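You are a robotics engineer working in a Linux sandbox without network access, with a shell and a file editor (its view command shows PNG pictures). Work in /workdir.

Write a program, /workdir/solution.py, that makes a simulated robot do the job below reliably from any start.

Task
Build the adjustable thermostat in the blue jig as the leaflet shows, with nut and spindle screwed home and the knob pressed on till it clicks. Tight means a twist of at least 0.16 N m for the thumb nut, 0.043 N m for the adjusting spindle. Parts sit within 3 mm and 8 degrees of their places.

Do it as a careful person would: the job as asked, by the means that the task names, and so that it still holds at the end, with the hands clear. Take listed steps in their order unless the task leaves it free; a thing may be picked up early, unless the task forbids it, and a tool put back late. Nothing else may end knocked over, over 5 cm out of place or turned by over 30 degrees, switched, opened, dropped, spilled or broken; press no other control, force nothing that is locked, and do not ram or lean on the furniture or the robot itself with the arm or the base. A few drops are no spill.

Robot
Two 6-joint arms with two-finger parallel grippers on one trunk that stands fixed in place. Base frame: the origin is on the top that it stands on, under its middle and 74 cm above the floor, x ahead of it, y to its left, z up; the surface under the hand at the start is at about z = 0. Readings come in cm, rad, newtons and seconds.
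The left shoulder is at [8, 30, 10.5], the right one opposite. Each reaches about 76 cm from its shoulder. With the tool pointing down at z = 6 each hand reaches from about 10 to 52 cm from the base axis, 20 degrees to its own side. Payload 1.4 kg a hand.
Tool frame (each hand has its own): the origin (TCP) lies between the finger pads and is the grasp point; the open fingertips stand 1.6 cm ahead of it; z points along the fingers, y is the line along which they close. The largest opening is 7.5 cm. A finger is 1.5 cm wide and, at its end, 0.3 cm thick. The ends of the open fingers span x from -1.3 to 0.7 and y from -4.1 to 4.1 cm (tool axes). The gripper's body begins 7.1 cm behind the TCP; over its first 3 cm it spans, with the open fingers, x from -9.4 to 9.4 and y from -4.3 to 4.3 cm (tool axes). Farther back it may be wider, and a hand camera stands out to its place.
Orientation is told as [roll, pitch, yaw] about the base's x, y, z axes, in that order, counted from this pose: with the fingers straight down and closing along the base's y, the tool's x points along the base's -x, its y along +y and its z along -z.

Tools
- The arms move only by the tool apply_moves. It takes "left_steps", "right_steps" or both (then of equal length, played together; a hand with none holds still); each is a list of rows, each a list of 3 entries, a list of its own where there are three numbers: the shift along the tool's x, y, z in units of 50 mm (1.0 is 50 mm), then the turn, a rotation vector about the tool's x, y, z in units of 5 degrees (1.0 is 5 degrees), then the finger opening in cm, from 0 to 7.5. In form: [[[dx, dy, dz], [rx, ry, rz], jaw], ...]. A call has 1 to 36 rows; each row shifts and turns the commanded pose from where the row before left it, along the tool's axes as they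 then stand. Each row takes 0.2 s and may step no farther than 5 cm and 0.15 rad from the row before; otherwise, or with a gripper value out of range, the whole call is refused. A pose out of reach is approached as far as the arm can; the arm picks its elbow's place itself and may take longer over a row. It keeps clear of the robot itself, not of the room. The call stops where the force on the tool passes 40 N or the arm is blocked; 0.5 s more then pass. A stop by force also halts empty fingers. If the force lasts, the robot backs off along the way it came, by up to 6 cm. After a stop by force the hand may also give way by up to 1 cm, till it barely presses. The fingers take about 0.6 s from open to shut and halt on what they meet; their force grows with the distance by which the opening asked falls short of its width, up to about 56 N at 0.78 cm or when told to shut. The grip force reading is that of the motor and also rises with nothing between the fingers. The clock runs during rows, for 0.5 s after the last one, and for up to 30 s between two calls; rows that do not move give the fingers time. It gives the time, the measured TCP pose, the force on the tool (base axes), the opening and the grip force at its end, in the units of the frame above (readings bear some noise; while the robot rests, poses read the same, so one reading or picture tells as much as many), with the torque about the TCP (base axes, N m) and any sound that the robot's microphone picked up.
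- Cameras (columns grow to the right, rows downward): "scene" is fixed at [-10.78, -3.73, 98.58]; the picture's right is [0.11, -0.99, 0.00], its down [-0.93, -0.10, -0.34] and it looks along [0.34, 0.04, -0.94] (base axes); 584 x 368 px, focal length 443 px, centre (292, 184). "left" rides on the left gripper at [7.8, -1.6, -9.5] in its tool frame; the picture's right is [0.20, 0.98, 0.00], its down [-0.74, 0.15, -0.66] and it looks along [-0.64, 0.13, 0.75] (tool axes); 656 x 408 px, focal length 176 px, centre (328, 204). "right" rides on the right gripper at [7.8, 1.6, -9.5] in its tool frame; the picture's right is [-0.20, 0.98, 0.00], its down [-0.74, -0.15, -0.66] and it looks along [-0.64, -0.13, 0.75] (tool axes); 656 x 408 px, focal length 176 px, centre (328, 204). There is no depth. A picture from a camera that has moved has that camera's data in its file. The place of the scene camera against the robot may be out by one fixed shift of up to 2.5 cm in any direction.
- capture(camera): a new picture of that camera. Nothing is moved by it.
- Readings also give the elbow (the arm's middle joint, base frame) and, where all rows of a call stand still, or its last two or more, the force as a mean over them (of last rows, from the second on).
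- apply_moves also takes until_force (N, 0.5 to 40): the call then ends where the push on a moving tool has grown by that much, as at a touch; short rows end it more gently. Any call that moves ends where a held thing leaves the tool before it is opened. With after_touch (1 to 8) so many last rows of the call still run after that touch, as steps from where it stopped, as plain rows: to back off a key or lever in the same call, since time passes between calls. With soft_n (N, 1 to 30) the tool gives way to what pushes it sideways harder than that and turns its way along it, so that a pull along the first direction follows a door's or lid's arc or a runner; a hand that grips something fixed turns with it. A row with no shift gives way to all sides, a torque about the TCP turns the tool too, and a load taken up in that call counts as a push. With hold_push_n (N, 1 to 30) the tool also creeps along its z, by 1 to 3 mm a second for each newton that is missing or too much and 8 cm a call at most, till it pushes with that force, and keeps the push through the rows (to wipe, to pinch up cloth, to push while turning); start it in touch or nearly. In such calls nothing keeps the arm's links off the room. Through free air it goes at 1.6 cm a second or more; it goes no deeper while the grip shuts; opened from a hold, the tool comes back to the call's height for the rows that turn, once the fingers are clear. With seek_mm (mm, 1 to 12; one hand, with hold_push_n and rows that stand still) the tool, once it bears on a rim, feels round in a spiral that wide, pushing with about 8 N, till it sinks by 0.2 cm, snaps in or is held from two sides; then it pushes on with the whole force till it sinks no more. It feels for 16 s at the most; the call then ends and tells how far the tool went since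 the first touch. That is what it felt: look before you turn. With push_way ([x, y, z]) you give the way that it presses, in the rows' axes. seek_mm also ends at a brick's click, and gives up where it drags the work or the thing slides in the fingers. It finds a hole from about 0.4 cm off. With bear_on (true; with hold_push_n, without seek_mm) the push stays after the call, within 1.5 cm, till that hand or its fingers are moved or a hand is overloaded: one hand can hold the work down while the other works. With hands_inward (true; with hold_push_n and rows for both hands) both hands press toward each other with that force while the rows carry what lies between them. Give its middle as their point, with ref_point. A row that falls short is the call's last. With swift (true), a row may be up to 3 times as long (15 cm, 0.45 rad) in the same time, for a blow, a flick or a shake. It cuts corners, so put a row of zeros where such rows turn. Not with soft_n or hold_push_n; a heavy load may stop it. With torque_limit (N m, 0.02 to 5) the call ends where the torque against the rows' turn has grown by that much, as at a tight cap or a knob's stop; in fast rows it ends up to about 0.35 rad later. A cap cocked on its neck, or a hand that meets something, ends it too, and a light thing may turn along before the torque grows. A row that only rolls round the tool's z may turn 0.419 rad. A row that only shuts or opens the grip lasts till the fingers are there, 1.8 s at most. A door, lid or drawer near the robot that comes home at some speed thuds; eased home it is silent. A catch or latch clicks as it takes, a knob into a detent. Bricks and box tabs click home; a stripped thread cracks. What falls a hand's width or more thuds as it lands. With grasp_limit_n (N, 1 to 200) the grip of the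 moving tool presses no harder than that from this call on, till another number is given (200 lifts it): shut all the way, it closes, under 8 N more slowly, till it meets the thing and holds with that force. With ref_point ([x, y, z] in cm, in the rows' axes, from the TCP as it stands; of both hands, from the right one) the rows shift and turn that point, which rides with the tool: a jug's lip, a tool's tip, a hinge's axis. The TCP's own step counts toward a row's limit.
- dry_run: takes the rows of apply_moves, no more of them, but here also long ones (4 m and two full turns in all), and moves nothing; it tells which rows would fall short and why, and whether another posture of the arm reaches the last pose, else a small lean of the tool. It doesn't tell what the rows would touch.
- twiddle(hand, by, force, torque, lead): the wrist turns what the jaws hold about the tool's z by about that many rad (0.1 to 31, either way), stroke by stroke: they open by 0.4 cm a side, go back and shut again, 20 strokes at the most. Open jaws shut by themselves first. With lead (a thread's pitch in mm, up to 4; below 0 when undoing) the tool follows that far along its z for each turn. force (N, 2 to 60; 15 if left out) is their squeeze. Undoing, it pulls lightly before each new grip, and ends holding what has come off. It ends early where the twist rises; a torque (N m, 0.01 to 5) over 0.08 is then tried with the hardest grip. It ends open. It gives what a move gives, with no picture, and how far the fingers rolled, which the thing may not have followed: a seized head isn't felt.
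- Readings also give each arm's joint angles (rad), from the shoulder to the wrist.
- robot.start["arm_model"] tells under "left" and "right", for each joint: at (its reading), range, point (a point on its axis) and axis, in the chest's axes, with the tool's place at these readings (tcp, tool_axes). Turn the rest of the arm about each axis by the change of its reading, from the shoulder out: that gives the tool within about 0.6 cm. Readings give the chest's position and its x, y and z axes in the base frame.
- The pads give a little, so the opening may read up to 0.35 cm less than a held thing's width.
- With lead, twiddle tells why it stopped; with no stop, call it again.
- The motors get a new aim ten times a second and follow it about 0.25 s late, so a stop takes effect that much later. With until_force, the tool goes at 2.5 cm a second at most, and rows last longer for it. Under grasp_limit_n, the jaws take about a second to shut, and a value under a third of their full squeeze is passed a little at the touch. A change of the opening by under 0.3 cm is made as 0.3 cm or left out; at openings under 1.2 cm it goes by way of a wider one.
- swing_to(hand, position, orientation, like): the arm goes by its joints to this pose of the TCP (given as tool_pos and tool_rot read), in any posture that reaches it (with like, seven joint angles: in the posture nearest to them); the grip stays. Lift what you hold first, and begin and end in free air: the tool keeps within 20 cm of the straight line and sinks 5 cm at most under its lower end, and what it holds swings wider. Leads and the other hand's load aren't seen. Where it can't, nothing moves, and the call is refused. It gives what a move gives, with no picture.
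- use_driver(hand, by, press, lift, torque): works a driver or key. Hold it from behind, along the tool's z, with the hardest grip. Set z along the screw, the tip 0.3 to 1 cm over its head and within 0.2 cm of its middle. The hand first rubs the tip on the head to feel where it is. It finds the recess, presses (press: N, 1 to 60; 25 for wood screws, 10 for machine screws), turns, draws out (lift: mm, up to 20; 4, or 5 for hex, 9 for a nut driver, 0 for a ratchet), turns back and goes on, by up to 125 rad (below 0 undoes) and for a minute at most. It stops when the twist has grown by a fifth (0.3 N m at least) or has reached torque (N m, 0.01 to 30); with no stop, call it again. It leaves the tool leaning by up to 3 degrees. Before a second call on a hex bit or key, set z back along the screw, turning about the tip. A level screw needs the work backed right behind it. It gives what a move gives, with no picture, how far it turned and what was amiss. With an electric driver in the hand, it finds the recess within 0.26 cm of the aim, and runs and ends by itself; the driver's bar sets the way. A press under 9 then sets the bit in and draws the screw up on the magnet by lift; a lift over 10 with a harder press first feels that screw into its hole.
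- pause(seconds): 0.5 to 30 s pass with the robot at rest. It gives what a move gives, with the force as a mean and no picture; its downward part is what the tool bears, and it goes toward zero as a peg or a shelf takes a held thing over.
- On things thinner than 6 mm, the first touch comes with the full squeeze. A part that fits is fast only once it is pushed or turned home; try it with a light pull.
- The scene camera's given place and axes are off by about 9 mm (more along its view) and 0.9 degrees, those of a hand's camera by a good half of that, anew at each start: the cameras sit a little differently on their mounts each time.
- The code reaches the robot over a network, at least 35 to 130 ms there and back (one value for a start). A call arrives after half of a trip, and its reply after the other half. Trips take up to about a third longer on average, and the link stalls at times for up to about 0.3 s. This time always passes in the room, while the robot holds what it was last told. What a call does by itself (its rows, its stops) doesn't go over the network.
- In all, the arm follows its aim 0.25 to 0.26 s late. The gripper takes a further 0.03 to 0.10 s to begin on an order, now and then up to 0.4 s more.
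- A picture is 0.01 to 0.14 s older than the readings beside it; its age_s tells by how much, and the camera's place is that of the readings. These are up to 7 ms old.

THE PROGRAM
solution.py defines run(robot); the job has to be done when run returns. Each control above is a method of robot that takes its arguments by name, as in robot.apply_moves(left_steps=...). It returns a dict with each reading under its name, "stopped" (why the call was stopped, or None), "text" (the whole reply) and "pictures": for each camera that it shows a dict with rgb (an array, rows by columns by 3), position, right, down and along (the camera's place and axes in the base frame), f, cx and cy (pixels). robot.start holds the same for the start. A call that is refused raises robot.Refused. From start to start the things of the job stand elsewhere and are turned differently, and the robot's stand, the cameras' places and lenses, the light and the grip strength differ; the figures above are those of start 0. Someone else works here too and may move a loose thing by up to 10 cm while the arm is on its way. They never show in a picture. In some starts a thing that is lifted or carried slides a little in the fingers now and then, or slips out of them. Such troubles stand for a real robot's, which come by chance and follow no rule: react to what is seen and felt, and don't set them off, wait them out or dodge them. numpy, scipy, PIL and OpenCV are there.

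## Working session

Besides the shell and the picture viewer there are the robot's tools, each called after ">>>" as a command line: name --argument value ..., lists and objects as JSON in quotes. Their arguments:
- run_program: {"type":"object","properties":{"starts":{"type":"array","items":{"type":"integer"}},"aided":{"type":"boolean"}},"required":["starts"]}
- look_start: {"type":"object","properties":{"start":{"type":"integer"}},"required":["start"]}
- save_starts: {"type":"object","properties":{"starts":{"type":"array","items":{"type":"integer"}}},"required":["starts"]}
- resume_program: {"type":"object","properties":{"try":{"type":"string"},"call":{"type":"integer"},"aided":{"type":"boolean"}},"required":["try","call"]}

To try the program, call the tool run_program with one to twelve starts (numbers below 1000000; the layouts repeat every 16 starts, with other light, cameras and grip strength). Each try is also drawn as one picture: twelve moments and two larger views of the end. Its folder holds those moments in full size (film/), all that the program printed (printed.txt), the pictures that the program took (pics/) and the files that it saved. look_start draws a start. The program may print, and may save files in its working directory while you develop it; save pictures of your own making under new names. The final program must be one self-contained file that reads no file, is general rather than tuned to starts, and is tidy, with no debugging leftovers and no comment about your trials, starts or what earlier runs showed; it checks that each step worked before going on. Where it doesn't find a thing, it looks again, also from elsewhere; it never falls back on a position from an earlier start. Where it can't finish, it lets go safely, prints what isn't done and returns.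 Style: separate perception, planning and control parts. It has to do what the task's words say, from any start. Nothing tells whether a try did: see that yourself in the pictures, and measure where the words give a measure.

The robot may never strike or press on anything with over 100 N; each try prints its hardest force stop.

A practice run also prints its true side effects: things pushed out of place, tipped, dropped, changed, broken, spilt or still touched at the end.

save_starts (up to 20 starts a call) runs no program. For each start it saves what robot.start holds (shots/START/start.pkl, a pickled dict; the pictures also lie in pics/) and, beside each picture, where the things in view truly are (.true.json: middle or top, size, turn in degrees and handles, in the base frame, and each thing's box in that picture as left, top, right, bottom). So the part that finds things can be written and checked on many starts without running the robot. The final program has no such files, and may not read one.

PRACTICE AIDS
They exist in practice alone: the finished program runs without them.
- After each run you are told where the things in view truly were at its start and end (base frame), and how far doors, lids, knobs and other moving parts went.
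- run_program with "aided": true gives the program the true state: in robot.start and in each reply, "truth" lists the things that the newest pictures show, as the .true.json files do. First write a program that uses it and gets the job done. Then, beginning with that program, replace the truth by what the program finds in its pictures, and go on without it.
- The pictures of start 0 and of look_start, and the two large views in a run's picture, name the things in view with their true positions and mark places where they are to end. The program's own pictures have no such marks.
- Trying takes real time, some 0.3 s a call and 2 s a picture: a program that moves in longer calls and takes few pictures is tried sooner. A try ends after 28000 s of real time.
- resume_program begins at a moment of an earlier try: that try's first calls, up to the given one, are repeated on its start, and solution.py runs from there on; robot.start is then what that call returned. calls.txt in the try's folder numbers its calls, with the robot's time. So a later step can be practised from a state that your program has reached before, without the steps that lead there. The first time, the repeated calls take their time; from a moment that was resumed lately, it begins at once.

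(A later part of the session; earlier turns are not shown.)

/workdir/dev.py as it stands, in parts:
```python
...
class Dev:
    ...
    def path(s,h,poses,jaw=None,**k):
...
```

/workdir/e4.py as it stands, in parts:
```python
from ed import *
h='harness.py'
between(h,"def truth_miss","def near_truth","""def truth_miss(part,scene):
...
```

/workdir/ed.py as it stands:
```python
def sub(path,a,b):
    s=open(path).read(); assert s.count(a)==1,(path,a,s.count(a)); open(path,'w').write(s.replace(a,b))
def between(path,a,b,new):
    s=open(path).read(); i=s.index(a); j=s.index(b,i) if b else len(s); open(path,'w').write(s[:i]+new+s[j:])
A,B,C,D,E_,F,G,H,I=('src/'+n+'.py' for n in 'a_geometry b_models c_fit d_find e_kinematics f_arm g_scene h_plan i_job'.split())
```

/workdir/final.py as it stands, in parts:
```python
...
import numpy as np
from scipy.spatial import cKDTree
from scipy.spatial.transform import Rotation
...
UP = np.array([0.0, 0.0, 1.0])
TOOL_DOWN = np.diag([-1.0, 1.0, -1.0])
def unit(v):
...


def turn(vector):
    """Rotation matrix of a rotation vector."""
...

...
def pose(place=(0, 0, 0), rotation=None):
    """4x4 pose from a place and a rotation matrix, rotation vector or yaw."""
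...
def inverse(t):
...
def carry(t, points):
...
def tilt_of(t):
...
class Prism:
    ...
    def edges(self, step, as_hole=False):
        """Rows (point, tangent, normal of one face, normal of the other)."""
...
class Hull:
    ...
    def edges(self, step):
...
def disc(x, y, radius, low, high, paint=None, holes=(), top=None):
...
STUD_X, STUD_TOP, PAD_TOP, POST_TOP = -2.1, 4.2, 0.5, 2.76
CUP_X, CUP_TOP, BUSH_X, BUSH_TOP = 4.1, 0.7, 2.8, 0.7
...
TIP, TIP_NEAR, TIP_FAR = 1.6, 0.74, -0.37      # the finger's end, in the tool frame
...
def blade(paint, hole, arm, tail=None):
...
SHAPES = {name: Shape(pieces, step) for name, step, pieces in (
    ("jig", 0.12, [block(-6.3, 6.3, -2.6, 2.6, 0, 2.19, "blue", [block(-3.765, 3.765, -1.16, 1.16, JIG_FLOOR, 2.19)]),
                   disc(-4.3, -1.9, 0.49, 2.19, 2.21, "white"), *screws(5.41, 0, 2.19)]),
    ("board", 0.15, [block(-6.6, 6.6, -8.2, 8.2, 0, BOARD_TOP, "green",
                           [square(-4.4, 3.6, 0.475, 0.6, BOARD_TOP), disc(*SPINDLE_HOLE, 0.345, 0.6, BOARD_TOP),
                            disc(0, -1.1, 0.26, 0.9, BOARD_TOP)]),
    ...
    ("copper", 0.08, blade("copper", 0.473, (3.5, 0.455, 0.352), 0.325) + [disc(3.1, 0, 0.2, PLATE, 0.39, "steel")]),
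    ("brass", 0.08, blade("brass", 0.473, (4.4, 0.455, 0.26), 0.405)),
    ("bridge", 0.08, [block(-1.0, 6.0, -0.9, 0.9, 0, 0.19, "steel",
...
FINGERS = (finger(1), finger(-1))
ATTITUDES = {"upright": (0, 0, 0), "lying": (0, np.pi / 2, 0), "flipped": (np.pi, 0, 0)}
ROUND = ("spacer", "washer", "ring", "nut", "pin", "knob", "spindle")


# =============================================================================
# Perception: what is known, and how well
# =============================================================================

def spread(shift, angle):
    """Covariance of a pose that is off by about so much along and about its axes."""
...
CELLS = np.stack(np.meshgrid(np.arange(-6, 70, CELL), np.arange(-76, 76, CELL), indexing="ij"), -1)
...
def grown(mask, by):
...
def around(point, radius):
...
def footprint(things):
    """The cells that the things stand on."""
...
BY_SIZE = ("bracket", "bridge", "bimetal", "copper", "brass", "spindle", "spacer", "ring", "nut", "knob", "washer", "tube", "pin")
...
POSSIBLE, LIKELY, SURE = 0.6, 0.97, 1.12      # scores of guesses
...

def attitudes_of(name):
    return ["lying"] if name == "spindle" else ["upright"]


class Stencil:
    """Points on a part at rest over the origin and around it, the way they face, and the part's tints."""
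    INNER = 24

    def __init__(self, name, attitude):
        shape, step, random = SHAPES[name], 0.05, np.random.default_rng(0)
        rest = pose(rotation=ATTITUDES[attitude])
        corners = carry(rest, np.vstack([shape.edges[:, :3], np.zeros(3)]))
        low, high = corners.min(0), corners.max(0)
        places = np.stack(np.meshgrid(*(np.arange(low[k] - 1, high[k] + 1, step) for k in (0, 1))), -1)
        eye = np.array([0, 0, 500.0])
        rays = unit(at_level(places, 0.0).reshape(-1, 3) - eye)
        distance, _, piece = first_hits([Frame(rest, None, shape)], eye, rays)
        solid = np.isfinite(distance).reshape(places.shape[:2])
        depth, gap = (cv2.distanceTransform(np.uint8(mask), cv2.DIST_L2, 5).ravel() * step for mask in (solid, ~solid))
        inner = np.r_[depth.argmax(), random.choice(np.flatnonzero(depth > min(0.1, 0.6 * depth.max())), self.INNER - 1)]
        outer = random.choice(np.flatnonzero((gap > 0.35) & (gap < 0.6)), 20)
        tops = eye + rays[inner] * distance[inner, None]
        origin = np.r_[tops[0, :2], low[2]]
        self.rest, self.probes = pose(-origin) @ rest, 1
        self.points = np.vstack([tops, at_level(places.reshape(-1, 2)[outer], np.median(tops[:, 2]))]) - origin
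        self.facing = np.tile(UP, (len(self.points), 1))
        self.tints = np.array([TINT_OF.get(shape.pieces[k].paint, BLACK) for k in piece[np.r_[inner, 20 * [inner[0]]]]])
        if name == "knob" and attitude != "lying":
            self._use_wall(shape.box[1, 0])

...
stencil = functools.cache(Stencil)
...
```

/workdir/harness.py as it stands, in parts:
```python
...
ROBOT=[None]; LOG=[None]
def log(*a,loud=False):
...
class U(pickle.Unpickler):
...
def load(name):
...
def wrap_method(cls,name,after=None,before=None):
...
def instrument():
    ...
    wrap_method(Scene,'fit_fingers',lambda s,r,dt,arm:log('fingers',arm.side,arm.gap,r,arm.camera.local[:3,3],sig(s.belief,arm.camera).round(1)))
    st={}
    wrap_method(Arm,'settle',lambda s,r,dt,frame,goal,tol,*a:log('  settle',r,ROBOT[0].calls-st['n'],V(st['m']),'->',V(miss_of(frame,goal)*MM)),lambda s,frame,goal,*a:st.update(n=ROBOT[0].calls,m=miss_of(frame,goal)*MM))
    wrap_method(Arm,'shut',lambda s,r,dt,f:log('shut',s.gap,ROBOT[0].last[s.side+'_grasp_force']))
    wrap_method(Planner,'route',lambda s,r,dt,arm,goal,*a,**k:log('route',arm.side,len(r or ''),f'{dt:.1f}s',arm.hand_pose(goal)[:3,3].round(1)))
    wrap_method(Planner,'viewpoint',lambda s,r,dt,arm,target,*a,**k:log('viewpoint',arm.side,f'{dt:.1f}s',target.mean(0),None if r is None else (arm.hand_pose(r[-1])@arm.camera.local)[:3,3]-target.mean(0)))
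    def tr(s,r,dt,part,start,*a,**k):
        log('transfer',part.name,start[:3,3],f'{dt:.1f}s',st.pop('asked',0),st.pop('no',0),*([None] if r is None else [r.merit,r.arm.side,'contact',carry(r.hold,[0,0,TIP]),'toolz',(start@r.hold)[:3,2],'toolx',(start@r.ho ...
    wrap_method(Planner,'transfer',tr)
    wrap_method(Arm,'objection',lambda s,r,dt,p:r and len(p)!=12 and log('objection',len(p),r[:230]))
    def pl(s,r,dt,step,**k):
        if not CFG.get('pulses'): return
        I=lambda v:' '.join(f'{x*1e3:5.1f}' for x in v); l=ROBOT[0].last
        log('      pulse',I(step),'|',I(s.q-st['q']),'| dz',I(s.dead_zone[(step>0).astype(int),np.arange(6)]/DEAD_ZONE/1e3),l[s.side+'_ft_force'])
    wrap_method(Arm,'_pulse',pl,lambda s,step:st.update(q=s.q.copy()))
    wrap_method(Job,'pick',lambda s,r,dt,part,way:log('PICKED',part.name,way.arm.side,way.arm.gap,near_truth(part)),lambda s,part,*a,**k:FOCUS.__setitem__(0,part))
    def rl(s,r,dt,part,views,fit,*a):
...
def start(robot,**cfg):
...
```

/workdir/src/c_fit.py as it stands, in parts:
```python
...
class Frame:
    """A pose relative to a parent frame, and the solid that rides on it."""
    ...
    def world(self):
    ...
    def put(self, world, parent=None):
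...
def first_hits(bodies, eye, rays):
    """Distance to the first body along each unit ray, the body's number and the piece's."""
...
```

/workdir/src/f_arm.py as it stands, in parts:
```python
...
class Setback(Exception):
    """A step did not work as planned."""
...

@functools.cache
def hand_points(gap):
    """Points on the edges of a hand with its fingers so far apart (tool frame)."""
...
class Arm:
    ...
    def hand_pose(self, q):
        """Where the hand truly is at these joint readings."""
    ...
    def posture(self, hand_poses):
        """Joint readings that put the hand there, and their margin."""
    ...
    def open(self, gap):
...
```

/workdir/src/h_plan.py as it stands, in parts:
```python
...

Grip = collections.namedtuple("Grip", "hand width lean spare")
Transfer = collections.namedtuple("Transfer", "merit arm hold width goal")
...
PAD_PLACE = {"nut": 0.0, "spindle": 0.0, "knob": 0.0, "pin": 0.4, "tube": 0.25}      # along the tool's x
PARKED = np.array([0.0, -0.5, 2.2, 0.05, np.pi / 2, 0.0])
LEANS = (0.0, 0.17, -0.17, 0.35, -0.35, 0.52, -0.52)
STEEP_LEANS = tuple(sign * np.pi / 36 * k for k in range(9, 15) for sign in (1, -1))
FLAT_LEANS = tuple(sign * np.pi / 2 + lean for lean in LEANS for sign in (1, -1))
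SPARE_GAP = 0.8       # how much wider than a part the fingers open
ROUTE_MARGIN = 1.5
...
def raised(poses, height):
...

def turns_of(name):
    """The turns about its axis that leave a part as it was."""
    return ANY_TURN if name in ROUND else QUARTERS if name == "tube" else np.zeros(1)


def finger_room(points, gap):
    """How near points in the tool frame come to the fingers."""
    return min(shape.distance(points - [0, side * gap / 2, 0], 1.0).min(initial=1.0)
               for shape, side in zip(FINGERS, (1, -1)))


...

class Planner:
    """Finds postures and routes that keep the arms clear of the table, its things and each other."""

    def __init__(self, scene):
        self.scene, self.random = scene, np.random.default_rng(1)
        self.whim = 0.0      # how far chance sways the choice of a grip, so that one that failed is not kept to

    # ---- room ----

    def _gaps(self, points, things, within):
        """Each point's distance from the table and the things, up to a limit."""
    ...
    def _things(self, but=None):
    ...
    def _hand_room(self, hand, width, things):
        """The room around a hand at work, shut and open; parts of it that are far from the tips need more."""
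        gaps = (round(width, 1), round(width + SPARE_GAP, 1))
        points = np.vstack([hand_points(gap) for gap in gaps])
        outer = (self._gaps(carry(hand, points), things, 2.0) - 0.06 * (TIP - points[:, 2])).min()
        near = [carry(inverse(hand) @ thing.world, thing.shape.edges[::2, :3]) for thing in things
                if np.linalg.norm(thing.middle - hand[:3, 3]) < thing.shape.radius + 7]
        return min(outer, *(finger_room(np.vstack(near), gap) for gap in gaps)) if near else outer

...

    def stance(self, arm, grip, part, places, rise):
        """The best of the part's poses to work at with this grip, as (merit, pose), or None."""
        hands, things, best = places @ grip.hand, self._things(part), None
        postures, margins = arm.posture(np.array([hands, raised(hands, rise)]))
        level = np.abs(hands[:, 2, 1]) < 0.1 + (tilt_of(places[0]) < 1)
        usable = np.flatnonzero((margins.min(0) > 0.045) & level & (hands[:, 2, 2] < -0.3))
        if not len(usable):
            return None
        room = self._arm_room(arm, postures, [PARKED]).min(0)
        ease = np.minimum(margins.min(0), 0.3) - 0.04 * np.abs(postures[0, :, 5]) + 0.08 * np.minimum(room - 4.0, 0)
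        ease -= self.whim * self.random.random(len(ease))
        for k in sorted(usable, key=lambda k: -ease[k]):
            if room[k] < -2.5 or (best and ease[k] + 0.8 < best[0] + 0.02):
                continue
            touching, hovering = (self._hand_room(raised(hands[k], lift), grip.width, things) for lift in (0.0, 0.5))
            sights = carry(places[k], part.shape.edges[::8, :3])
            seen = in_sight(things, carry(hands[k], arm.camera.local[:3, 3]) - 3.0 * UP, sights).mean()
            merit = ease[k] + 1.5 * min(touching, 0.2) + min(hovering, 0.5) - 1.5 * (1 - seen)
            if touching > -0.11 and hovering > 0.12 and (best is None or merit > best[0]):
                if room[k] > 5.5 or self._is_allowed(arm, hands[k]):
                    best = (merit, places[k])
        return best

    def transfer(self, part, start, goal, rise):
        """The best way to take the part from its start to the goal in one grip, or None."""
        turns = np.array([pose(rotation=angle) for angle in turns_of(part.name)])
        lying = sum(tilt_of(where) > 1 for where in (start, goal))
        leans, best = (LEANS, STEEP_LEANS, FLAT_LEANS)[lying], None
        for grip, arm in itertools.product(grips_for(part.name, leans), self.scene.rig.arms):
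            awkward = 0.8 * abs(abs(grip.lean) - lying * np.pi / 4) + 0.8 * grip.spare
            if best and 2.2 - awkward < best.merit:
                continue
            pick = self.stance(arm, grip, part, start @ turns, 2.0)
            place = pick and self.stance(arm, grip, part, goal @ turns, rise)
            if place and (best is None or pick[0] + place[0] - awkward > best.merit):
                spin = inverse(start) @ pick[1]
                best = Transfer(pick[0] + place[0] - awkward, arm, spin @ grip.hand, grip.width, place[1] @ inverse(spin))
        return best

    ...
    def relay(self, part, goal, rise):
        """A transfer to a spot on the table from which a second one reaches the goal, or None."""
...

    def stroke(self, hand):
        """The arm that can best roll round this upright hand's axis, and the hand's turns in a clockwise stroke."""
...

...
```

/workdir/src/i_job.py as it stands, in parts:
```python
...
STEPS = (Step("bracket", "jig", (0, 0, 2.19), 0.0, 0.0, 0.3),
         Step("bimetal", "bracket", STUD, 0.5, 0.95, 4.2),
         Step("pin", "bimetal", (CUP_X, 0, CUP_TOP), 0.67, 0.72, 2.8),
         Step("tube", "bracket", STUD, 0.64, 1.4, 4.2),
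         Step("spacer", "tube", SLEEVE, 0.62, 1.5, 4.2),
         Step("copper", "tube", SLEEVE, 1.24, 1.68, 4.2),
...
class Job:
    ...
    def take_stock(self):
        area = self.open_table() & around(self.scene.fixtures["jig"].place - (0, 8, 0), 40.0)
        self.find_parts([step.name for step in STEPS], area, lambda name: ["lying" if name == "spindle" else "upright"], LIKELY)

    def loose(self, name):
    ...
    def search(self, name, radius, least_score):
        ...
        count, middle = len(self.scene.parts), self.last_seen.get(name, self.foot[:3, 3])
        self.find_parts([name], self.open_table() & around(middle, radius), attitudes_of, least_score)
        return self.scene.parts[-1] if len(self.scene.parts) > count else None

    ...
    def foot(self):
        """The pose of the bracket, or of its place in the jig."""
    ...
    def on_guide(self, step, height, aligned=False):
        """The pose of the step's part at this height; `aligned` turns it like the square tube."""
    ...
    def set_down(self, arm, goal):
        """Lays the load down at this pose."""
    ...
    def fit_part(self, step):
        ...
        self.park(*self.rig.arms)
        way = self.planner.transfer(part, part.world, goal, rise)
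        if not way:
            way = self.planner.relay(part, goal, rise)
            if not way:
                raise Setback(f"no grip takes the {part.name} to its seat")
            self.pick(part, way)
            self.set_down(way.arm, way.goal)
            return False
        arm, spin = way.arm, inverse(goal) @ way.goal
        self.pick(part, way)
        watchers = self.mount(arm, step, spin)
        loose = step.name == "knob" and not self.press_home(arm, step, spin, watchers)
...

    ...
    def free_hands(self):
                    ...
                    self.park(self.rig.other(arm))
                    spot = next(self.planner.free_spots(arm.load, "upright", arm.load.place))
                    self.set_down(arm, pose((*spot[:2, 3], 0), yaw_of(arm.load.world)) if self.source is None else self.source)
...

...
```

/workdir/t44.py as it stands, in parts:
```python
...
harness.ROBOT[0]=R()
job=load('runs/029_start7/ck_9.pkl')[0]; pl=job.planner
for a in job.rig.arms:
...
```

```bash
cd /workdir && cp -r src old/src_1800 && cat > e_tmp.py <<'E'
from ed import *
sub(B,'''    ("brass", 0.08, blade("brass", 0.473, (4.4, 0.455, 0.26), 0.405)),''','''    ("brass", 0.08, blade("brass", 0.473, (4.4, 0.455, 0.26), 0.405) + [disc(3.1, 0, 0.2, -0.27, 0, "steel")]),''')
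between(B,'ATTITUDES =',None,'''ROUND = ("spacer", "washer", "ring", "nut", "pin", "knob", "spindle")
REVERSIBLE = ("spacer", "washer", "ring", "pin", "tube")
ATTITUDES = {"upright": (0, 0, 0), "lying": (0, np.pi / 2, 0), "flipped": (np.pi, 0, 0),
             "left": (-np.pi / 2, 0, 0), "right": (np.pi / 2, 0, 0)}
# How else a part may lie after a fall.
TUMBLES = {"bracket": ["left", "right"], "nut": ["flipped", "lying"], "knob": ["flipped", "lying"], "pin": ["lying"],
           "tube": ["lying"], **{name: ["flipped"] for name in ("bimetal", "copper", "brass", "bridge")}}
''')
between(H,'Grip = collections','PARKED =','''# The pads meet a part at (x, z), with the fingertips reaching past that by the bite.  The hand has one of the
# yaws about the part's axis, any lean about the line between its pads, and the skew about its own axis.
Contact = collections.namedtuple("Contact", "x z bite width yaws skew", defaults=[0.0])
Grip = collections.namedtuple("Grip", "flaw hand width")
Transfer = collections.namedtuple("Transfer", "merit arm hold width goal")

ONE, ALONG, ACROSS = (0.0,), (0.0, np.pi), (np.pi / 2, -np.pi / 2)
QUARTERS = ALONG + ACROSS
CONTACTS = {
    "bracket": [(STUD_X, 2.3, 0.8, 0.49, QUARTERS), (3.3, 2.1, 0.7, 1.2, ALONG), (3.3, 2.1, 0.7, 0.69, ACROSS)],
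    "bimetal": [(x, 0.06, 0.38, 1.8, ALONG) for x in (-0.65, -0.45, -0.2, 0.3)],
    "copper": [(x, 0.06, 0.36, 1.8, ALONG) for x in (0.0, 0.3, 0.55)],
    "brass": [(x, 0.06, 0.36, 1.8, ALONG) for x in (0.15, 0.4, 0.65)],
    "bridge": [(x, 0.1, 0.55, 1.8, ALONG) for x in (2.2, 2.5, 2.8, 3.1, 3.4)],
    "tube": [(0, 1.55, 0.5, 0.85, ONE)], "pin": [(0, 1.0, 0.33, 0.4, ONE)],
    "spacer": [(0, 0.42, 0.33, 2.21, ONE)], "ring": [(0, 0.25, 0.25, 2.42, ONE)],
    "washer": [(0, 0.09, 0.15, 1.41, ONE)], "nut": [(0, 0.9, 0.45, 2.4, ONE)],
    "knob": [(0, 0.9, 0.6, 2.56, ONE)], "spindle": [(0, 2.5, 0.42, 1.8, ONE)],
}
# Poorer holds, for a part that lies where there is no room for the others.
SPARE_CONTACTS = {
    "bimetal": [(x, 0.06, 0.38, 1.38 - 0.054 * x, ALONG) for x in (1.9, 2.2, 2.5)],
    "copper": [(-2.3, 0.06, 0.4, 0.65, ALONG)], "brass": [(-2.3, 0.06, 0.4, 0.81, ALONG)],
}
# Holds that only serve to shift a part or to turn it over.
ROUGH_CONTACTS = {
    "bimetal": [(CUP_X, 0.06, 0.38, 1.16, ALONG)], "copper": [(3.0, 0.06, 0.36, 0.74, ALONG)],
    "brass": [(3.6, 0.06, 0.36, 0.61, ALONG)], "bridge": [(x, 0.1, 0.4, 1.8, ALONG) for x in (-0.6, 1.0, 4.5, 5.6)],
    "spindle": [(0, 2.5, 0.42, 2.0, ONE, skew) for skew in (0.45, -0.45)],
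}
SHALLOW_BITES = ((0.25, 0.4), (0.12, 0.8))      # and how much poorer they are
PAD_PLACE = {"nut": 0.0, "spindle": 0.0, "knob": 0.0, "pin": 0.4, "tube": 0.25}      # along the tool's x
LEANS = np.radians(np.arange(-180, 180, 5))
''')
between(H,'LEANS = (0.0','SPARE_GAP =','''RIGHTING_TILTS = (0.0, 0.35, 0.7, 1.0, 1.25, 1.65)      # at which a part is let go to topple the rest of the way
''')
between(H,'def turns_of','def finger_room','''def spins_of(name):
    """The turns about its axis that leave a part as it was."""
    count = 24 if name in ROUND else 4 if name == "tube" else 1
    return np.array([pose(rotation=angle) for angle in np.arange(count) * 2 * np.pi / count])


''')
between(H,'@functools.cache\ndef grips_for','class Planner','''def clearances(gaps, points):
    """What is left of the gaps at points of a hand, which needs more room the farther from its tips."""
    return gaps - 0.06 * (TIP - points[:, 2])


def levelling(where):
    """How a part stands to the table, whatever its place and yaw: the row of its pose that gives heights."""
    return tuple(np.round(where[2], 2))


def hand_on(name, contact, rotation, bite, slope):
    """The hand's pose in the part's frame; a hand whose x slopes up or down holds with its pads' low corner."""
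    corner = TIP_FAR + 0.25 if slope > 0 else TIP_NEAR - 0.32
    on_pad = np.interp(abs(slope) * (name != "spindle"), (0.05, 0.25), (PAD_PLACE.get(name, 0.12), corner))
    return pose((contact.x, 0, contact.z), rotation) @ pose((-on_pad, 0, bite - TIP))


@functools.cache
def grips_between(name, start, goal, rough):
    """Grips that keep the hand off the table with the part at both levellings, best first."""
    rows, options, grips = np.swapaxes([start, goal] @ spins_of(name), 0, 1), [], []
    for table, flaw in ((CONTACTS, 0.0), (SPARE_CONTACTS, 0.8), (ROUGH_CONTACTS, 0.8))[:2 + rough]:
        for contact in (Contact(*entry) for entry in table.get(name, [])):
            for yaw, lean in itertools.product(contact.yaws, LEANS):
                rotation = turn(yaw * UP) @ turn((0, lean, 0)) @ TOOL_DOWN @ turn(contact.skew * UP)
                steepest = rows[[0, 1], (rows[..., :3] @ rotation[:, 2]).argmin(1)]
                tilt = np.arccos(np.clip(-steepest[:, :3] @ rotation[:, 2], -1, 1)).max()
                options.append((tilt, flaw, contact, rotation, steepest))
    least = min(option[0] for option in options)
    for tilt, flaw, contact, rotation, steepest in options:
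        bites = [(contact.bite, 0.0)] + [entry for entry in SHALLOW_BITES if entry[0] < contact.bite - 0.1]
        for bite, poorer in bites * int(tilt < min(least + 0.54, 1.4)):
            hand = hand_on(name, contact, rotation, bite, steepest[0, :3] @ rotation[:, 0])
            points = hand_points(round(contact.width + SPARE_GAP, 1))
            heights = steepest[:, :3] @ carry(hand, points).T + steepest[:, 3:]
            if clearances(heights, points).min() > -0.11:
                if finger_room(carry(inverse(hand), SHAPES[name].edges[:, :3]), contact.width + 0.1) > 0:
                    grips.append(Grip(0.8 * (tilt - least) + flaw + poorer, hand, contact.width))
    return sorted(grips, key=lambda grip: grip.flaw)


''')
sub(H,'''is not kept to

''','''is not kept to
        self.stances = {}

''')
sub(H,'''(self._gaps(carry(hand, points), things, 2.0) - 0.06 * (TIP - points[:, 2])).min()''','''clearances(self._gaps(carry(hand, points), things, 2.0), points).min()''')
sub(H,'''    def stance(self, arm, grip, part, places, rise):
        """The best of the part's poses to work at with this grip, as (merit, pose), or None."""
        hands, things, best = places @ grip.hand, self._things(part), None
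        postures, margins = arm.posture(np.array([hands, raised(hands, rise)]))
        level = np.abs(hands[:, 2, 1]) < 0.1 + (tilt_of(places[0]) < 1)
        usable = np.flatnonzero((margins.min(0) > 0.045) & level & (hands[:, 2, 2] < -0.3))
''','''    def _best_stance(self, arm, grip, part, places, rise):
        hands, things, best = places @ grip.hand, self._things(part), None
        postures, margins = arm.posture(np.array([hands, raised(hands, rise)]))
        steep = hands[:, 2, 2] < hands[:, 2, 2].min() + 0.015
        usable = np.flatnonzero((margins.min(0) > 0.045) & steep)
''')
between(H,'    def transfer(','    def stroke(','''    def _stance(self, arm, grip, part, where, rise):
        """The best spin of the part at this pose to work at with this grip, as (merit, pose), or None."""
        key = (arm.side, grip.hand.tobytes(), where.tobytes())
        if key not in self.stances:
            self.stances[key] = self._best_stance(arm, grip, part, where @ spins_of(part.name), rise)
        return self.stances[key]

    def _transfer(self, part, start, goal, rise, rough=False):
        """The best way to take the part from its start to the goal in one grip, or None."""
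        grips, best = grips_between(part.name, levelling(start), levelling(goal), rough), None
        for grip, arm in itertools.product(grips, self.scene.rig.arms):
            if best and 2.2 - grip.flaw < best.merit:
                break
            pick = self._stance(arm, grip, part, start, 2.0)
            place = pick and self._stance(arm, grip, part, goal, rise)
            if place and (best is None or pick[0] + place[0] - grip.flaw > best.merit):
                spin = inverse(start) @ pick[1]
                best = Transfer(pick[0] + place[0] - grip.flaw, arm, spin @ grip.hand, grip.width, place[1] @ inverse(spin))
        return best

    def free_spots(self, part, rest, near):
        """Poses of the part on the open table, resting like this, roughly in the order of their distance from a point."""
        rest = pose(-carry(rest, part.shape.middle) * [1, 1, 0]) @ rest
        taken = footprint([*self._things(part), self.scene.trunk]) | (self.scene.to_strangers < 3)
        cells = CELLS[~grown(taken, part.shape.radius + 2.5) & (CELLS[..., 0] > 10) & (CELLS[..., 0] < 45)]
        order = np.argsort(np.linalg.norm(cells - near[:2], axis=1) * self.random.uniform(1, 4, len(cells)))
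        return (pose((*cell, 0), self.random.uniform(-np.pi, np.pi)) @ rest for cell in cells[order[:40]])

    def _righting(self, part, start, near):
        """A transfer to the table that leaves the part nearer to upright once it has toppled, or None."""
        axes = [(0, 1, 0)] if part.name in (*ROUND, "tube") else [(0, 1, 0), (0, -1, 0), (1, 0, 0), (-1, 0, 0)]
        for tilt, drop, axis in itertools.product(RIGHTING_TILTS, (0.0, 0.5, 1.0), np.array(axes)):
            rest = raised(grounded(part.shape, pose(rotation=tilt * axis)), drop)
            if tilt < tilt_of(start) - 0.7 and grips_between(part.name, levelling(start), levelling(rest), True):
                options = (self._transfer(part, start, spot, 2.0, True) for spot in self.free_spots(part, rest, near))
                options = list(itertools.islice(filter(None, options), 3))
                if options:
                    return max(options, key=lambda way: way.merit)
        return None

    def move_for(self, part, goal, rise):
        """The next transfer that brings the part on towards the goal, or None, and whether it ends there.

        If one grip will not do, the part is first righted, or shifted to a spot from which it goes on."""
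        self.stances, near, options = {}, (2 * goal[:3, 3] + part.place) / 3, []
        attitude = attitude_of(part.name, part.world)
        tumbled = attitude in TUMBLES.get(part.name, [])
        way = self._transfer(part, part.world, goal, rise)
        if way:
            return way, True
        way = self._righting(part, part.world, near) if tumbled else None
        if way:
            return way, False
        for spot in self.free_spots(part, stencil(part.name, attitude).rest, near):
            first = self._transfer(part, part.world, spot, 2.0, True)
            second = first and (self._transfer(part, spot, goal, rise) or tumbled and self._righting(part, spot, near))
            if second:
                options.append((first.merit + 2 * second.merit, first))
            if len(options) > 2:
                break
        return max(options, key=lambda option: option[0])[1] if options else None, False

''')
between(D,'def attitudes_of','class Stencil','''def attitudes_of(name, fallen):
    return ["lying" if name == "spindle" else "upright"] + fallen * TUMBLES.get(name, [])


def attitude_of(name, where):
    """The attitude that is nearest to this pose."""
    return max(attitudes_of(name, True), key=lambda attitude: turn(ATTITUDES[attitude])[2] @ where[2, :3])


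def heights_under(points, things):
    """How high the table or the things reach at these points, seen from above."""
    eye = np.r_[points[:, :2].mean(0), 1000.0]
    rays = unit(points - eye)
    return np.maximum(eye[2] + rays[:, 2] * first_hits(things, eye, rays)[0], 0.0)


def grounded(shape, where):
    """The pose, shifted up or down till the part touches the table."""
    return pose(-carry(where, shape.edges[:, :3])[:, 2].min() * UP) @ where


def draped(shape, where, things):
    """The pose in which a part that is laid there comes to rest on the table and the things."""
    for freedom in (0.3, 0.2, 0.1, 0.03, 0.0):
        points, middle = carry(where, shape.edges[::2, :3]), carry(where, shape.edges[:, :3].mean(0))
        rises = np.c_[np.ones(len(points)), np.cross(points - middle, UP)[:, :2]]
        lift, *tilt = linprog([1, 0, 0], -rises, points[:, 2] - heights_under(points, things),
                              bounds=[(None, None)] + 2 * [(-freedom, freedom)]).x
        where = pose(middle + lift * UP, (*tilt, 0)) @ pose(-middle) @ where
    return where


''')
sub(D,'''        rest = pose(rotation=ATTITUDES[attitude])
        corners = carry(rest, np.vstack([shape.edges[:, :3], np.zeros(3)]))
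''','''        rest = pose(rotation=ATTITUDES[attitude])
        rest = rest if attitude == "upright" else draped(shape, rest, [])
        corners = carry(rest, shape.edges[:, :3])
''')
sub(D,"origin = np.r_[tops[0, :2], low[2]]","origin = np.r_[tops[0, :2], 0.0]")
sub(A,"from scipy.spatial import cKDTree","from scipy.optimize import linprog\nfrom scipy.spatial import cKDTree")
sub(I,'''        way = self.planner.transfer(part, part.world, goal, rise)
        if not way:
            way = self.planner.relay(part, goal, rise)
            if not way:
                raise Setback(f"no grip takes the {part.name} to its seat")
            self.pick(part, way)
            self.set_down(way.arm, way.goal)
            return False
        arm, spin = way.arm, inverse(goal) @ way.goal
        self.pick(part, way)
''','''        way, direct = self.planner.move_for(part, goal, rise)
        if not way:
            raise Setback(f"no grip takes the {part.name} to its seat")
        arm, spin = way.arm, inverse(goal) @ way.goal
        self.pick(part, way)
        if not direct:
            self.set_down(arm, way.goal)
            return False
''')
sub(I,'''self.planner.free_spots(arm.load, "upright", arm.load.place)''','''self.planner.free_spots(arm.load, np.eye(4), arm.load.place)''')
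sub(I,'''area, lambda name: ["lying" if name == "spindle" else "upright"], LIKELY)''','''area, lambda name: attitudes_of(name, False), LIKELY)''')
sub(I,'''around(middle, radius), attitudes_of, least_score)''','''around(middle, radius), lambda name: attitudes_of(name, False), least_score)''')
sub('harness.py',"wrap_method(Planner,'transfer',tr)","wrap_method(Planner,'move_for',tr)")
between('harness.py',"    def tr(s,r,dt,part,start","    wrap_method(Planner,'move_for'","""    def tr(s,r,dt,part,*a,**k):
        r,direct=r; start=part.world
        log('transfer',part.name,start[:3,3],f'{dt:.1f}s',st.pop('asked',0),st.pop('no',0),*([None] if r is None else ['direct' if direct else f'RELAY {r.goal[:3,3]} tilt {np.degrees(tilt_of(r.goal)):.0f}',r.merit,r.arm.side,'contact',carry(r.hold,[0,0,TIP]),'toolz',(start@r.hold)[:3,2],'toolx',(start@r.hold)[:3,0],(r.goal@r.hold)[:3,0]]))
""")
E
python3 e_tmp.py && cat > t45.py <<'E'
from harness import *
import harness
class R:
    Refused=Exception; start={}; calls=0
    def dry_run(s,**k): return {'text':''}
harness.ROBOT[0]=R()
for name in SHAPES:
    if name in BY_SIZE:
        for a in attitudes_of(name,True): r=stencil(name,a).rest; print(name,a,f'{np.degrees(tilt_of(r)):.0f}',r[2].round(2),end=' | ')
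print()
def show(part,way,direct,dt):
    s=part.world
    print(f'{part.name:8} {dt:5.1f}s',*([None] if way is None else ['direct' if direct else f'RELAY {way.goal[:3,3].round(1)} tilt {np.degrees(tilt_of(way.goal)):.0f}',f'{way.merit:.2f}',way.arm.side[0],'tip',carry(way.hold,[0,0,TIP]),'tilts %.0f %.0f'%tuple(180-np.degrees(tilt_of(x@way.hold)) for x in (s,way.goal)),(s@way.hold)[:3,0]]),flush=True)
def plan(job,n):
    step=STEPS[n]; part=job.loose(step.name); pl=job.planner
    for a in job.rig.arms: a.q=PARKED.copy(); a.hand.local=a.hand_pose(a.q)
    goal, rise = job.on_guide(step, step.release), max(step.clear, STUD_TOP) + 1.0 - step.release
    t=time.time(); way,direct=pl.move_for(part,goal,rise); show(part,way,direct,time.time()-t); return way,direct
if __name__=='__main__':
  for f in sys.argv[1:]:
    for n in range(15):
        try: job=load(f'runs/{f}/ck_{n}.pkl')[0]
        except FileNotFoundError: continue
        job.planner.stances={}
        plan(job,n)
E
./py t45.py 029_start3; grep transfer runs/029_start3/log.txt | cut -d']' -f2- | cut -c1-150
```

```text
bracket upright 0 [0. 0. 1. 0.] | bracket left 101 [ 0.   -0.98 -0.2   1.14] | bracket right 101 [ 0.    0.98 -0.2   1.14] | bimetal upright 0 [0. 0. 1. 0.] | bimetal flipped 173 [ 0.13  0.   -0.99  0.23] | copper upright 0 [0. 0. 1. 0.] | copper flipped 177 [ 0.05  0.   -1.    0.26] | brass upright 0 [0. 0. 1. 0.] | brass flipped 180 [ 0.    0.   -1.    0.12] | bridge upright 0 [0. 0. 1. 0.] | bridge flipped 180 [ 0.   0.  -1.   0.7] | spacer upright 0 [0. 0. 1. 0.] | washer upright 0 [0. 0. 1. 0.] | ring upright 0 [0. 0. 1. 0.] | nut upright 0 [0. 0. 1. 0.] | nut flipped 180 [ 0.    0.   -1.    1.19] | nut lying 90 [-1.    0.03  0.    1.19] | pin upright 0 [0. 0. 1. 0.] | pin lying 91 [-1.    0.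   -0.01  0.2 ] | tube upright 0 [0. 0. 1. 0.] | tube lying 90 [-1.    0.    0.    0.42] | knob upright 0 [0. 0. 1. 0.] | knob flipped 180 [ 0.   0.  -1.   1.7] | knob lying 90 [-1.    0.   -0.    1.28] | spindle lying 90 [-1.    0.   -0.01  0.91] | 
bracket    1.2s direct 1.50 r tip [-2.1   0.67  1.69] tilts 20 20 [-0.81 -0.48 -0.34]
bimetal    5.4s direct 0.47 l tip [-0.31 -0.   -0.13] tilts 10 10 [-0.02  0.98 -0.17]
pin        4.1s direct 0.48 r tip [ 0.39 -0.1   0.67] tilts 0 0 [-0.97  0.26 -0.  ]
tube       1.5s direct 1.28 l tip [-0.   -0.25  1.05] tilts 0 0 [-0.74  0.67 -0.01]
spacer     2.4s direct 1.41 r tip [-0.19  0.05  0.13] tilts 15 15 [-0.93  0.25  0.26]
copper     3.9s direct 0.96 l tip [ 0.67  0.   -0.3 ] tilts 0 0 [-0.05  1.   -0.01]
spacer     3.4s direct 1.57 l tip [0.1  0.06 0.09] tilts 1 0 [-0.87 -0.5   0.  ]
brass      4.2s direct 0.89 l tip [ 0.77 -0.   -0.3 ] tilts 1 0 [ 0.02  1.   -0.  ]
spacer     3.6s direct 1.47 r tip [0.1  0.06 0.09] tilts 0 0 [-0.87 -0.5  -0.  ]
bridge     2.2s direct 1.72 l tip [ 2.6  -0.   -0.39] tilts 10 10 [-0.07  0.98 -0.17]
washer     4.3s direct 1.32 l tip [-0.12 -0.03 -0.06] tilts 0 0 [0.97 0.26 0.01]
nut        1.2s direct 1.51 r tip [-0.    0.    0.45] tilts 0 0 [ 0. -1. -0.]
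spindle    0.4s direct 1.77 r tip [ 0.3 -0.   2.2] tilts 45 45 [-0.07 -0.7  -0.71]
ring       1.7s direct 1.54 r tip [-0.04 -0.02  0.  ] tilts 9 10 [-0.86 -0.49  0.16]
knob       0.4s direct 1.87 l tip [ 0.11 -0.07  0.31] tilts 5 4 [-0.86  0.5  -0.09]
 transfer bracket [ 41.63 -24.84  -0.01] 3.0s 27 0 1.50 right contact [-2.1   0.67  1.69] toolz [ 0.3   0.17 -0.94] toolx [-0.81 -0.48 -0.34] [-0.94  
 transfer bimetal [21.31 27.52  1.44] 7.3s 70 0 0.76 left contact [-0.79 -0.   -0.3 ] toolz [-0.02  0.17 -0.99] toolx [-0.02  0.99  0.17] [0.01 0.99 0
 transfer pin [18.57 16.67 -0.01] 3.0s 22 0 0.54 right contact [ 0.39 -0.1   0.67] toolz [ 0.  0. -1.] toolx [-0.97  0.26 -0.  ] [-0.5  -0.86 -0.  ]
 transfer tube [16.6   0.58  0.  ] 3.0s 30 0 1.55 left contact [-0.   -0.25  1.05] toolz [ 0.   -0.01 -1.  ] toolx [-0.74  0.67 -0.01] [0.01 1.   0.  
 transfer spacer [ 20.42 -18.38   2.4 ] 5.5s 41 0 1.44 right contact [0.1  0.36 0.15] toolz [ 0.04  0.16 -0.99] toolx [-0.25 -0.95 -0.17] [ 0.24 -0.96
 transfer copper [25.   27.02  1.46] 6.1s 56 0 1.26 left contact [ 0.92  0.   -0.24] toolz [ 0.01 -0.17 -0.98] toolx [-0.05  0.98 -0.17] [ 0.02  0.99 
 transfer spacer [20.48 -9.56  2.4 ] 5.5s 42 0 1.57 left contact [0.1  0.06 0.09] toolz [ 0.   -0.01 -1.  ] toolx [-0.87 -0.5   0.  ] [-0.86  0.52 -0.
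 transfer brass [28.67 27.16  1.46] 4.6s 43 0 1.32 left contact [ 0.77 -0.   -0.3 ] toolz [-0.01 -0.   -1.  ] toolx [ 0.02  1.   -0.  ] [0.02 1.   0. 
 transfer spacer [ 27.07 -14.21   1.61] 6.0s 46 0 1.49 right contact [0.1  0.06 0.09] toolz [ 0.  0. -1.] toolx [-0.87 -0.5  -0.  ] [ 0.96 -0.28 -0.  
 transfer bridge [34.59 28.28  1.42] 6.3s 55 0 1.72 left contact [ 2.61 -0.   -0.39] toolz [ 0.   -0.17 -0.99] toolx [-0.07  0.98 -0.17] [ 0.02  0.99 
 transfer washer [25.27 -9.63  2.41] 5.7s 36 0 1.59 left contact [-0.12 -0.03 -0.06] toolz [ 0.01 -0.   -1.  ] toolx [0.97 0.26 0.01] [-0.48  0.87  0.
 transfer nut [ 14.12 -24.05   0.01] 5.3s 39 33 1.46 right contact [-0.19  0.05  0.48] toolz [-0.17  0.04 -0.99] toolx [-0.95  0.25  0.17] [-0.69  0.7
 transfer spindle [32.92 17.52  0.92] 2.0s 18 0 1.77 right contact [ 0.3 -0.   2.2] toolz [ 0.07  0.71 -0.71] toolx [-0.07 -0.7  -0.71] [-0.5   0.5   
 transfer ring [ 25.13 -18.44   2.41] 2.8s 24 0 1.62 right contact [-0.1  -0.06  0.02] toolz [-0.13 -0.09 -0.99] toolx [-0.86 -0.49  0.16] [-0.68  0.7
 transfer knob [ 9.67 13.51 -0.  ] 2.6s 22 0 1.84 left contact [-0.   0.   0.3] toolz [ 0. -0. -1.] toolx [-0.87  0.5  -0.  ] [-0.49  0.87  0.01]
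```

```bash
cd /workdir && cat > t46.py <<'E'
import sys
sys.path.insert(0,'old/src_1800'); import i_job
from i_job import *
import pickle
SH={**SHAPES,'f0':FINGERS[0],'f1':FINGERS[1]}
class R:
    Refused=Exception; start={}; calls=0
    def dry_run(s,**k): return {'text':''}
class U(pickle.Unpickler):
    def persistent_load(s,k): return R() if k=='robot' else SH[k]
np.set_printoptions(precision=2,suppress=True)
for n in (1,3,5,7,10):
    job=U(open(f'runs/029_start3/ck_{n}.pkl','rb')).load()[0]; step=STEPS[n]; part=job.loose(step.name)
    for a in job.rig.arms: a.q=PARKED.copy(); a.hand.local=a.hand_pose(a.q)
    goal, rise = job.on_guide(step, step.release), max(step.clear, STUD_TOP) + 1.0 - step.release
    w=job.planner.transfer(part,part.world,goal,rise); print(step.name,w.merit,carry(w.hold,[0,0,TIP]),(part.world@w.hold)[:3,0],
      [round(job.planner._hand_room(raised(x@w.hold,l),w.width,job.planner._things(part)),2) for x in (part.world,w.goal) for l in (0,.5)])
E
./py t46.py
```

```text
bimetal 0.47337005200293336 [ 0.12  0.   -0.06] [-0.02  1.   -0.  ] [np.float64(-0.03), np.float64(0.47), np.float64(0.35), np.float64(0.5)]
tube 1.2764111252048518 [-0.   -0.25  1.05] [-0.74  0.67 -0.01] [np.float64(0.7), np.float64(0.7), np.float64(0.15), np.float64(0.15)]
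copper 0.9556521795750432 [ 0.67  0.   -0.3 ] [-0.05  1.   -0.01] [np.float64(0.12), np.float64(0.28), np.float64(0.11), np.float64(0.31)]
brass 0.8970700989523073 [ 0.77 -0.   -0.3 ] [ 0.02  1.   -0.  ] [np.float64(0.12), np.float64(0.27), np.float64(-0.03), np.float64(0.39)]
washer 1.3154926010742076 [-0.12 -0.03 -0.06] [0.97 0.26 0.01] [np.float64(0.2), np.float64(0.44), np.float64(0.33), np.float64(0.28)]
```

```bash
cd /workdir && cat > t47.py <<'E'
from t45 import *
job=load('runs/029_start7/ck_9.pkl')[0]
job.stack.append(Frame(job.on_guide(STEPS[9],2.76),None,SHAPES['bridge'],'bridge'))
plan(job,12); print()
rng=np.random.default_rng(int(sys.argv[1]))
for n,step in enumerate(STEPS):
    if step.name not in TUMBLES: continue
    for att in TUMBLES[step.name][:2]:
        job=load(f'runs/029_start{sys.argv[2]}/ck_{n}.pkl')[0]; part=job.loose(step.name)
        part.put(next(job.planner.free_spots(part,stencil(step.name,att).rest,job.foot[:3,3]+np.r_[rng.normal(0,8,2),0])))
        print(att,part.place.round(1),end=' '); plan(job,n)
E
./py t47.py 0 3
```

```text
bracket upright 0 [0. 0. 1. 0.] | bracket left 101 [ 0.   -0.98 -0.2   1.14] | bracket right 101 [ 0.    0.98 -0.2   1.14] | bimetal upright 0 [0. 0. 1. 0.] | bimetal flipped 173 [ 0.13  0.   -0.99  0.23] | copper upright 0 [0. 0. 1. 0.] | copper flipped 177 [ 0.05  0.   -1.    0.26] | brass upright 0 [0. 0. 1. 0.] | brass flipped 180 [ 0.    0.   -1.    0.12] | bridge upright 0 [0. 0. 1. 0.] | bridge flipped 180 [ 0.   0.  -1.   0.7] | spacer upright 0 [0. 0. 1. 0.] | washer upright 0 [0. 0. 1. 0.] | ring upright 0 [0. 0. 1. 0.] | nut upright 0 [0. 0. 1. 0.] | nut flipped 180 [ 0.    0.   -1.    1.19] | nut lying 90 [-1.    0.03  0.    1.19] | pin upright 0 [0. 0. 1. 0.] | pin lying 91 [-1.    0.   -0.01  0.2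 ] | tube upright 0 [0. 0. 1. 0.] | tube lying 90 [-1.    0.    0.    0.42] | knob upright 0 [0. 0. 1. 0.] | knob flipped 180 [ 0.   0.  -1.   1.7] | knob lying 90 [-1.    0.   -0.    1.28] | spindle lying 90 [-1.    0.   -0.01  0.91] | 
spindle    2.7s RELAY [16.9 -0.9  0.9] tilt 90 -2.15 l tip [0.22 0.   2.63] tilts 30 30 [ 0.82  0.34 -0.45]

left [30.6  5.5  1.1] bracket    2.3s RELAY [31.7  1.6  0.7] tilt 40 1.37 r tip [3.3  0.51 1.47] tilts 31 30 [ 0.58 -0.62 -0.52]
right [33.4  2.5  1.1] bracket    2.1s RELAY [32.   4.4  0.9] tilt 20 0.14 l tip [-2.1  -0.01  1.81] tilts 41 40 [-0.51  0.55 -0.66]
flipped [15.3  7.   0.2] bimetal    1.6s RELAY [14.3  8.3  0.9] tilt 72 -0.56 l tip [ 3.76  0.   -0.22] tilts 48 53 [-0.65  0.17 -0.74]
lying [34.8 12.6  0.2] pin        0.6s RELAY [30.2  8.7  0.1] tilt 40 0.16 r tip [-0.07  0.    0.57] tilts 26 25 [ 0.24 -0.87 -0.43]
lying [17.9 -4.5  0.4] tube       0.1s direct -0.42 l tip [-0.21  0.    1.17] tilts 45 45 [-0.62  0.33 -0.71]
flipped [14.2  5.9  0.3] copper     1.3s RELAY [12.   7.1  3.3] tilt 72 -0.66 l tip [ 2.68 -0.    0.26] tilts 37 68 [ 0.76 -0.24  0.61]
flipped [11.6  1.9  0.1] brass      8.4s None
flipped [15.2 -1.1  0.7] bridge     4.2s RELAY [13.6  2.9  6. ] tilt 95 0.85 r tip [-0.03 -0.    0.19] tilts 35 50 [ 0.73 -0.37 -0.57]
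flipped [16.   2.5  1.2] nut        0.8s RELAY [16.2  5.6  1.8] tilt 95 -0.44 l tip [0.16 0.04 0.93] tilts 35 50 [0.57 0.59 0.57]
lying [25.7 15.5  1.2] nut        0.5s direct 1.66 l tip [ 0.13 -0.    0.3 ] tilts 35 55 [ 0.38  0.73 -0.57]
flipped [22.  17.   1.7] knob       0.8s RELAY [15.7  9.2  1.4] tilt 95 0.96 l tip [-0.   -0.47  0.78] tilts 45 40 [-0.62 -0.34 -0.71]
lying [15.6 10.7  1.3] knob       9.1s RELAY [15.9  0.1  1.3] tilt 40 1.86 r tip [ 0.37 -0.    0.27] tilts 25 25 [ 0.44 -0.79 -0.43]
```

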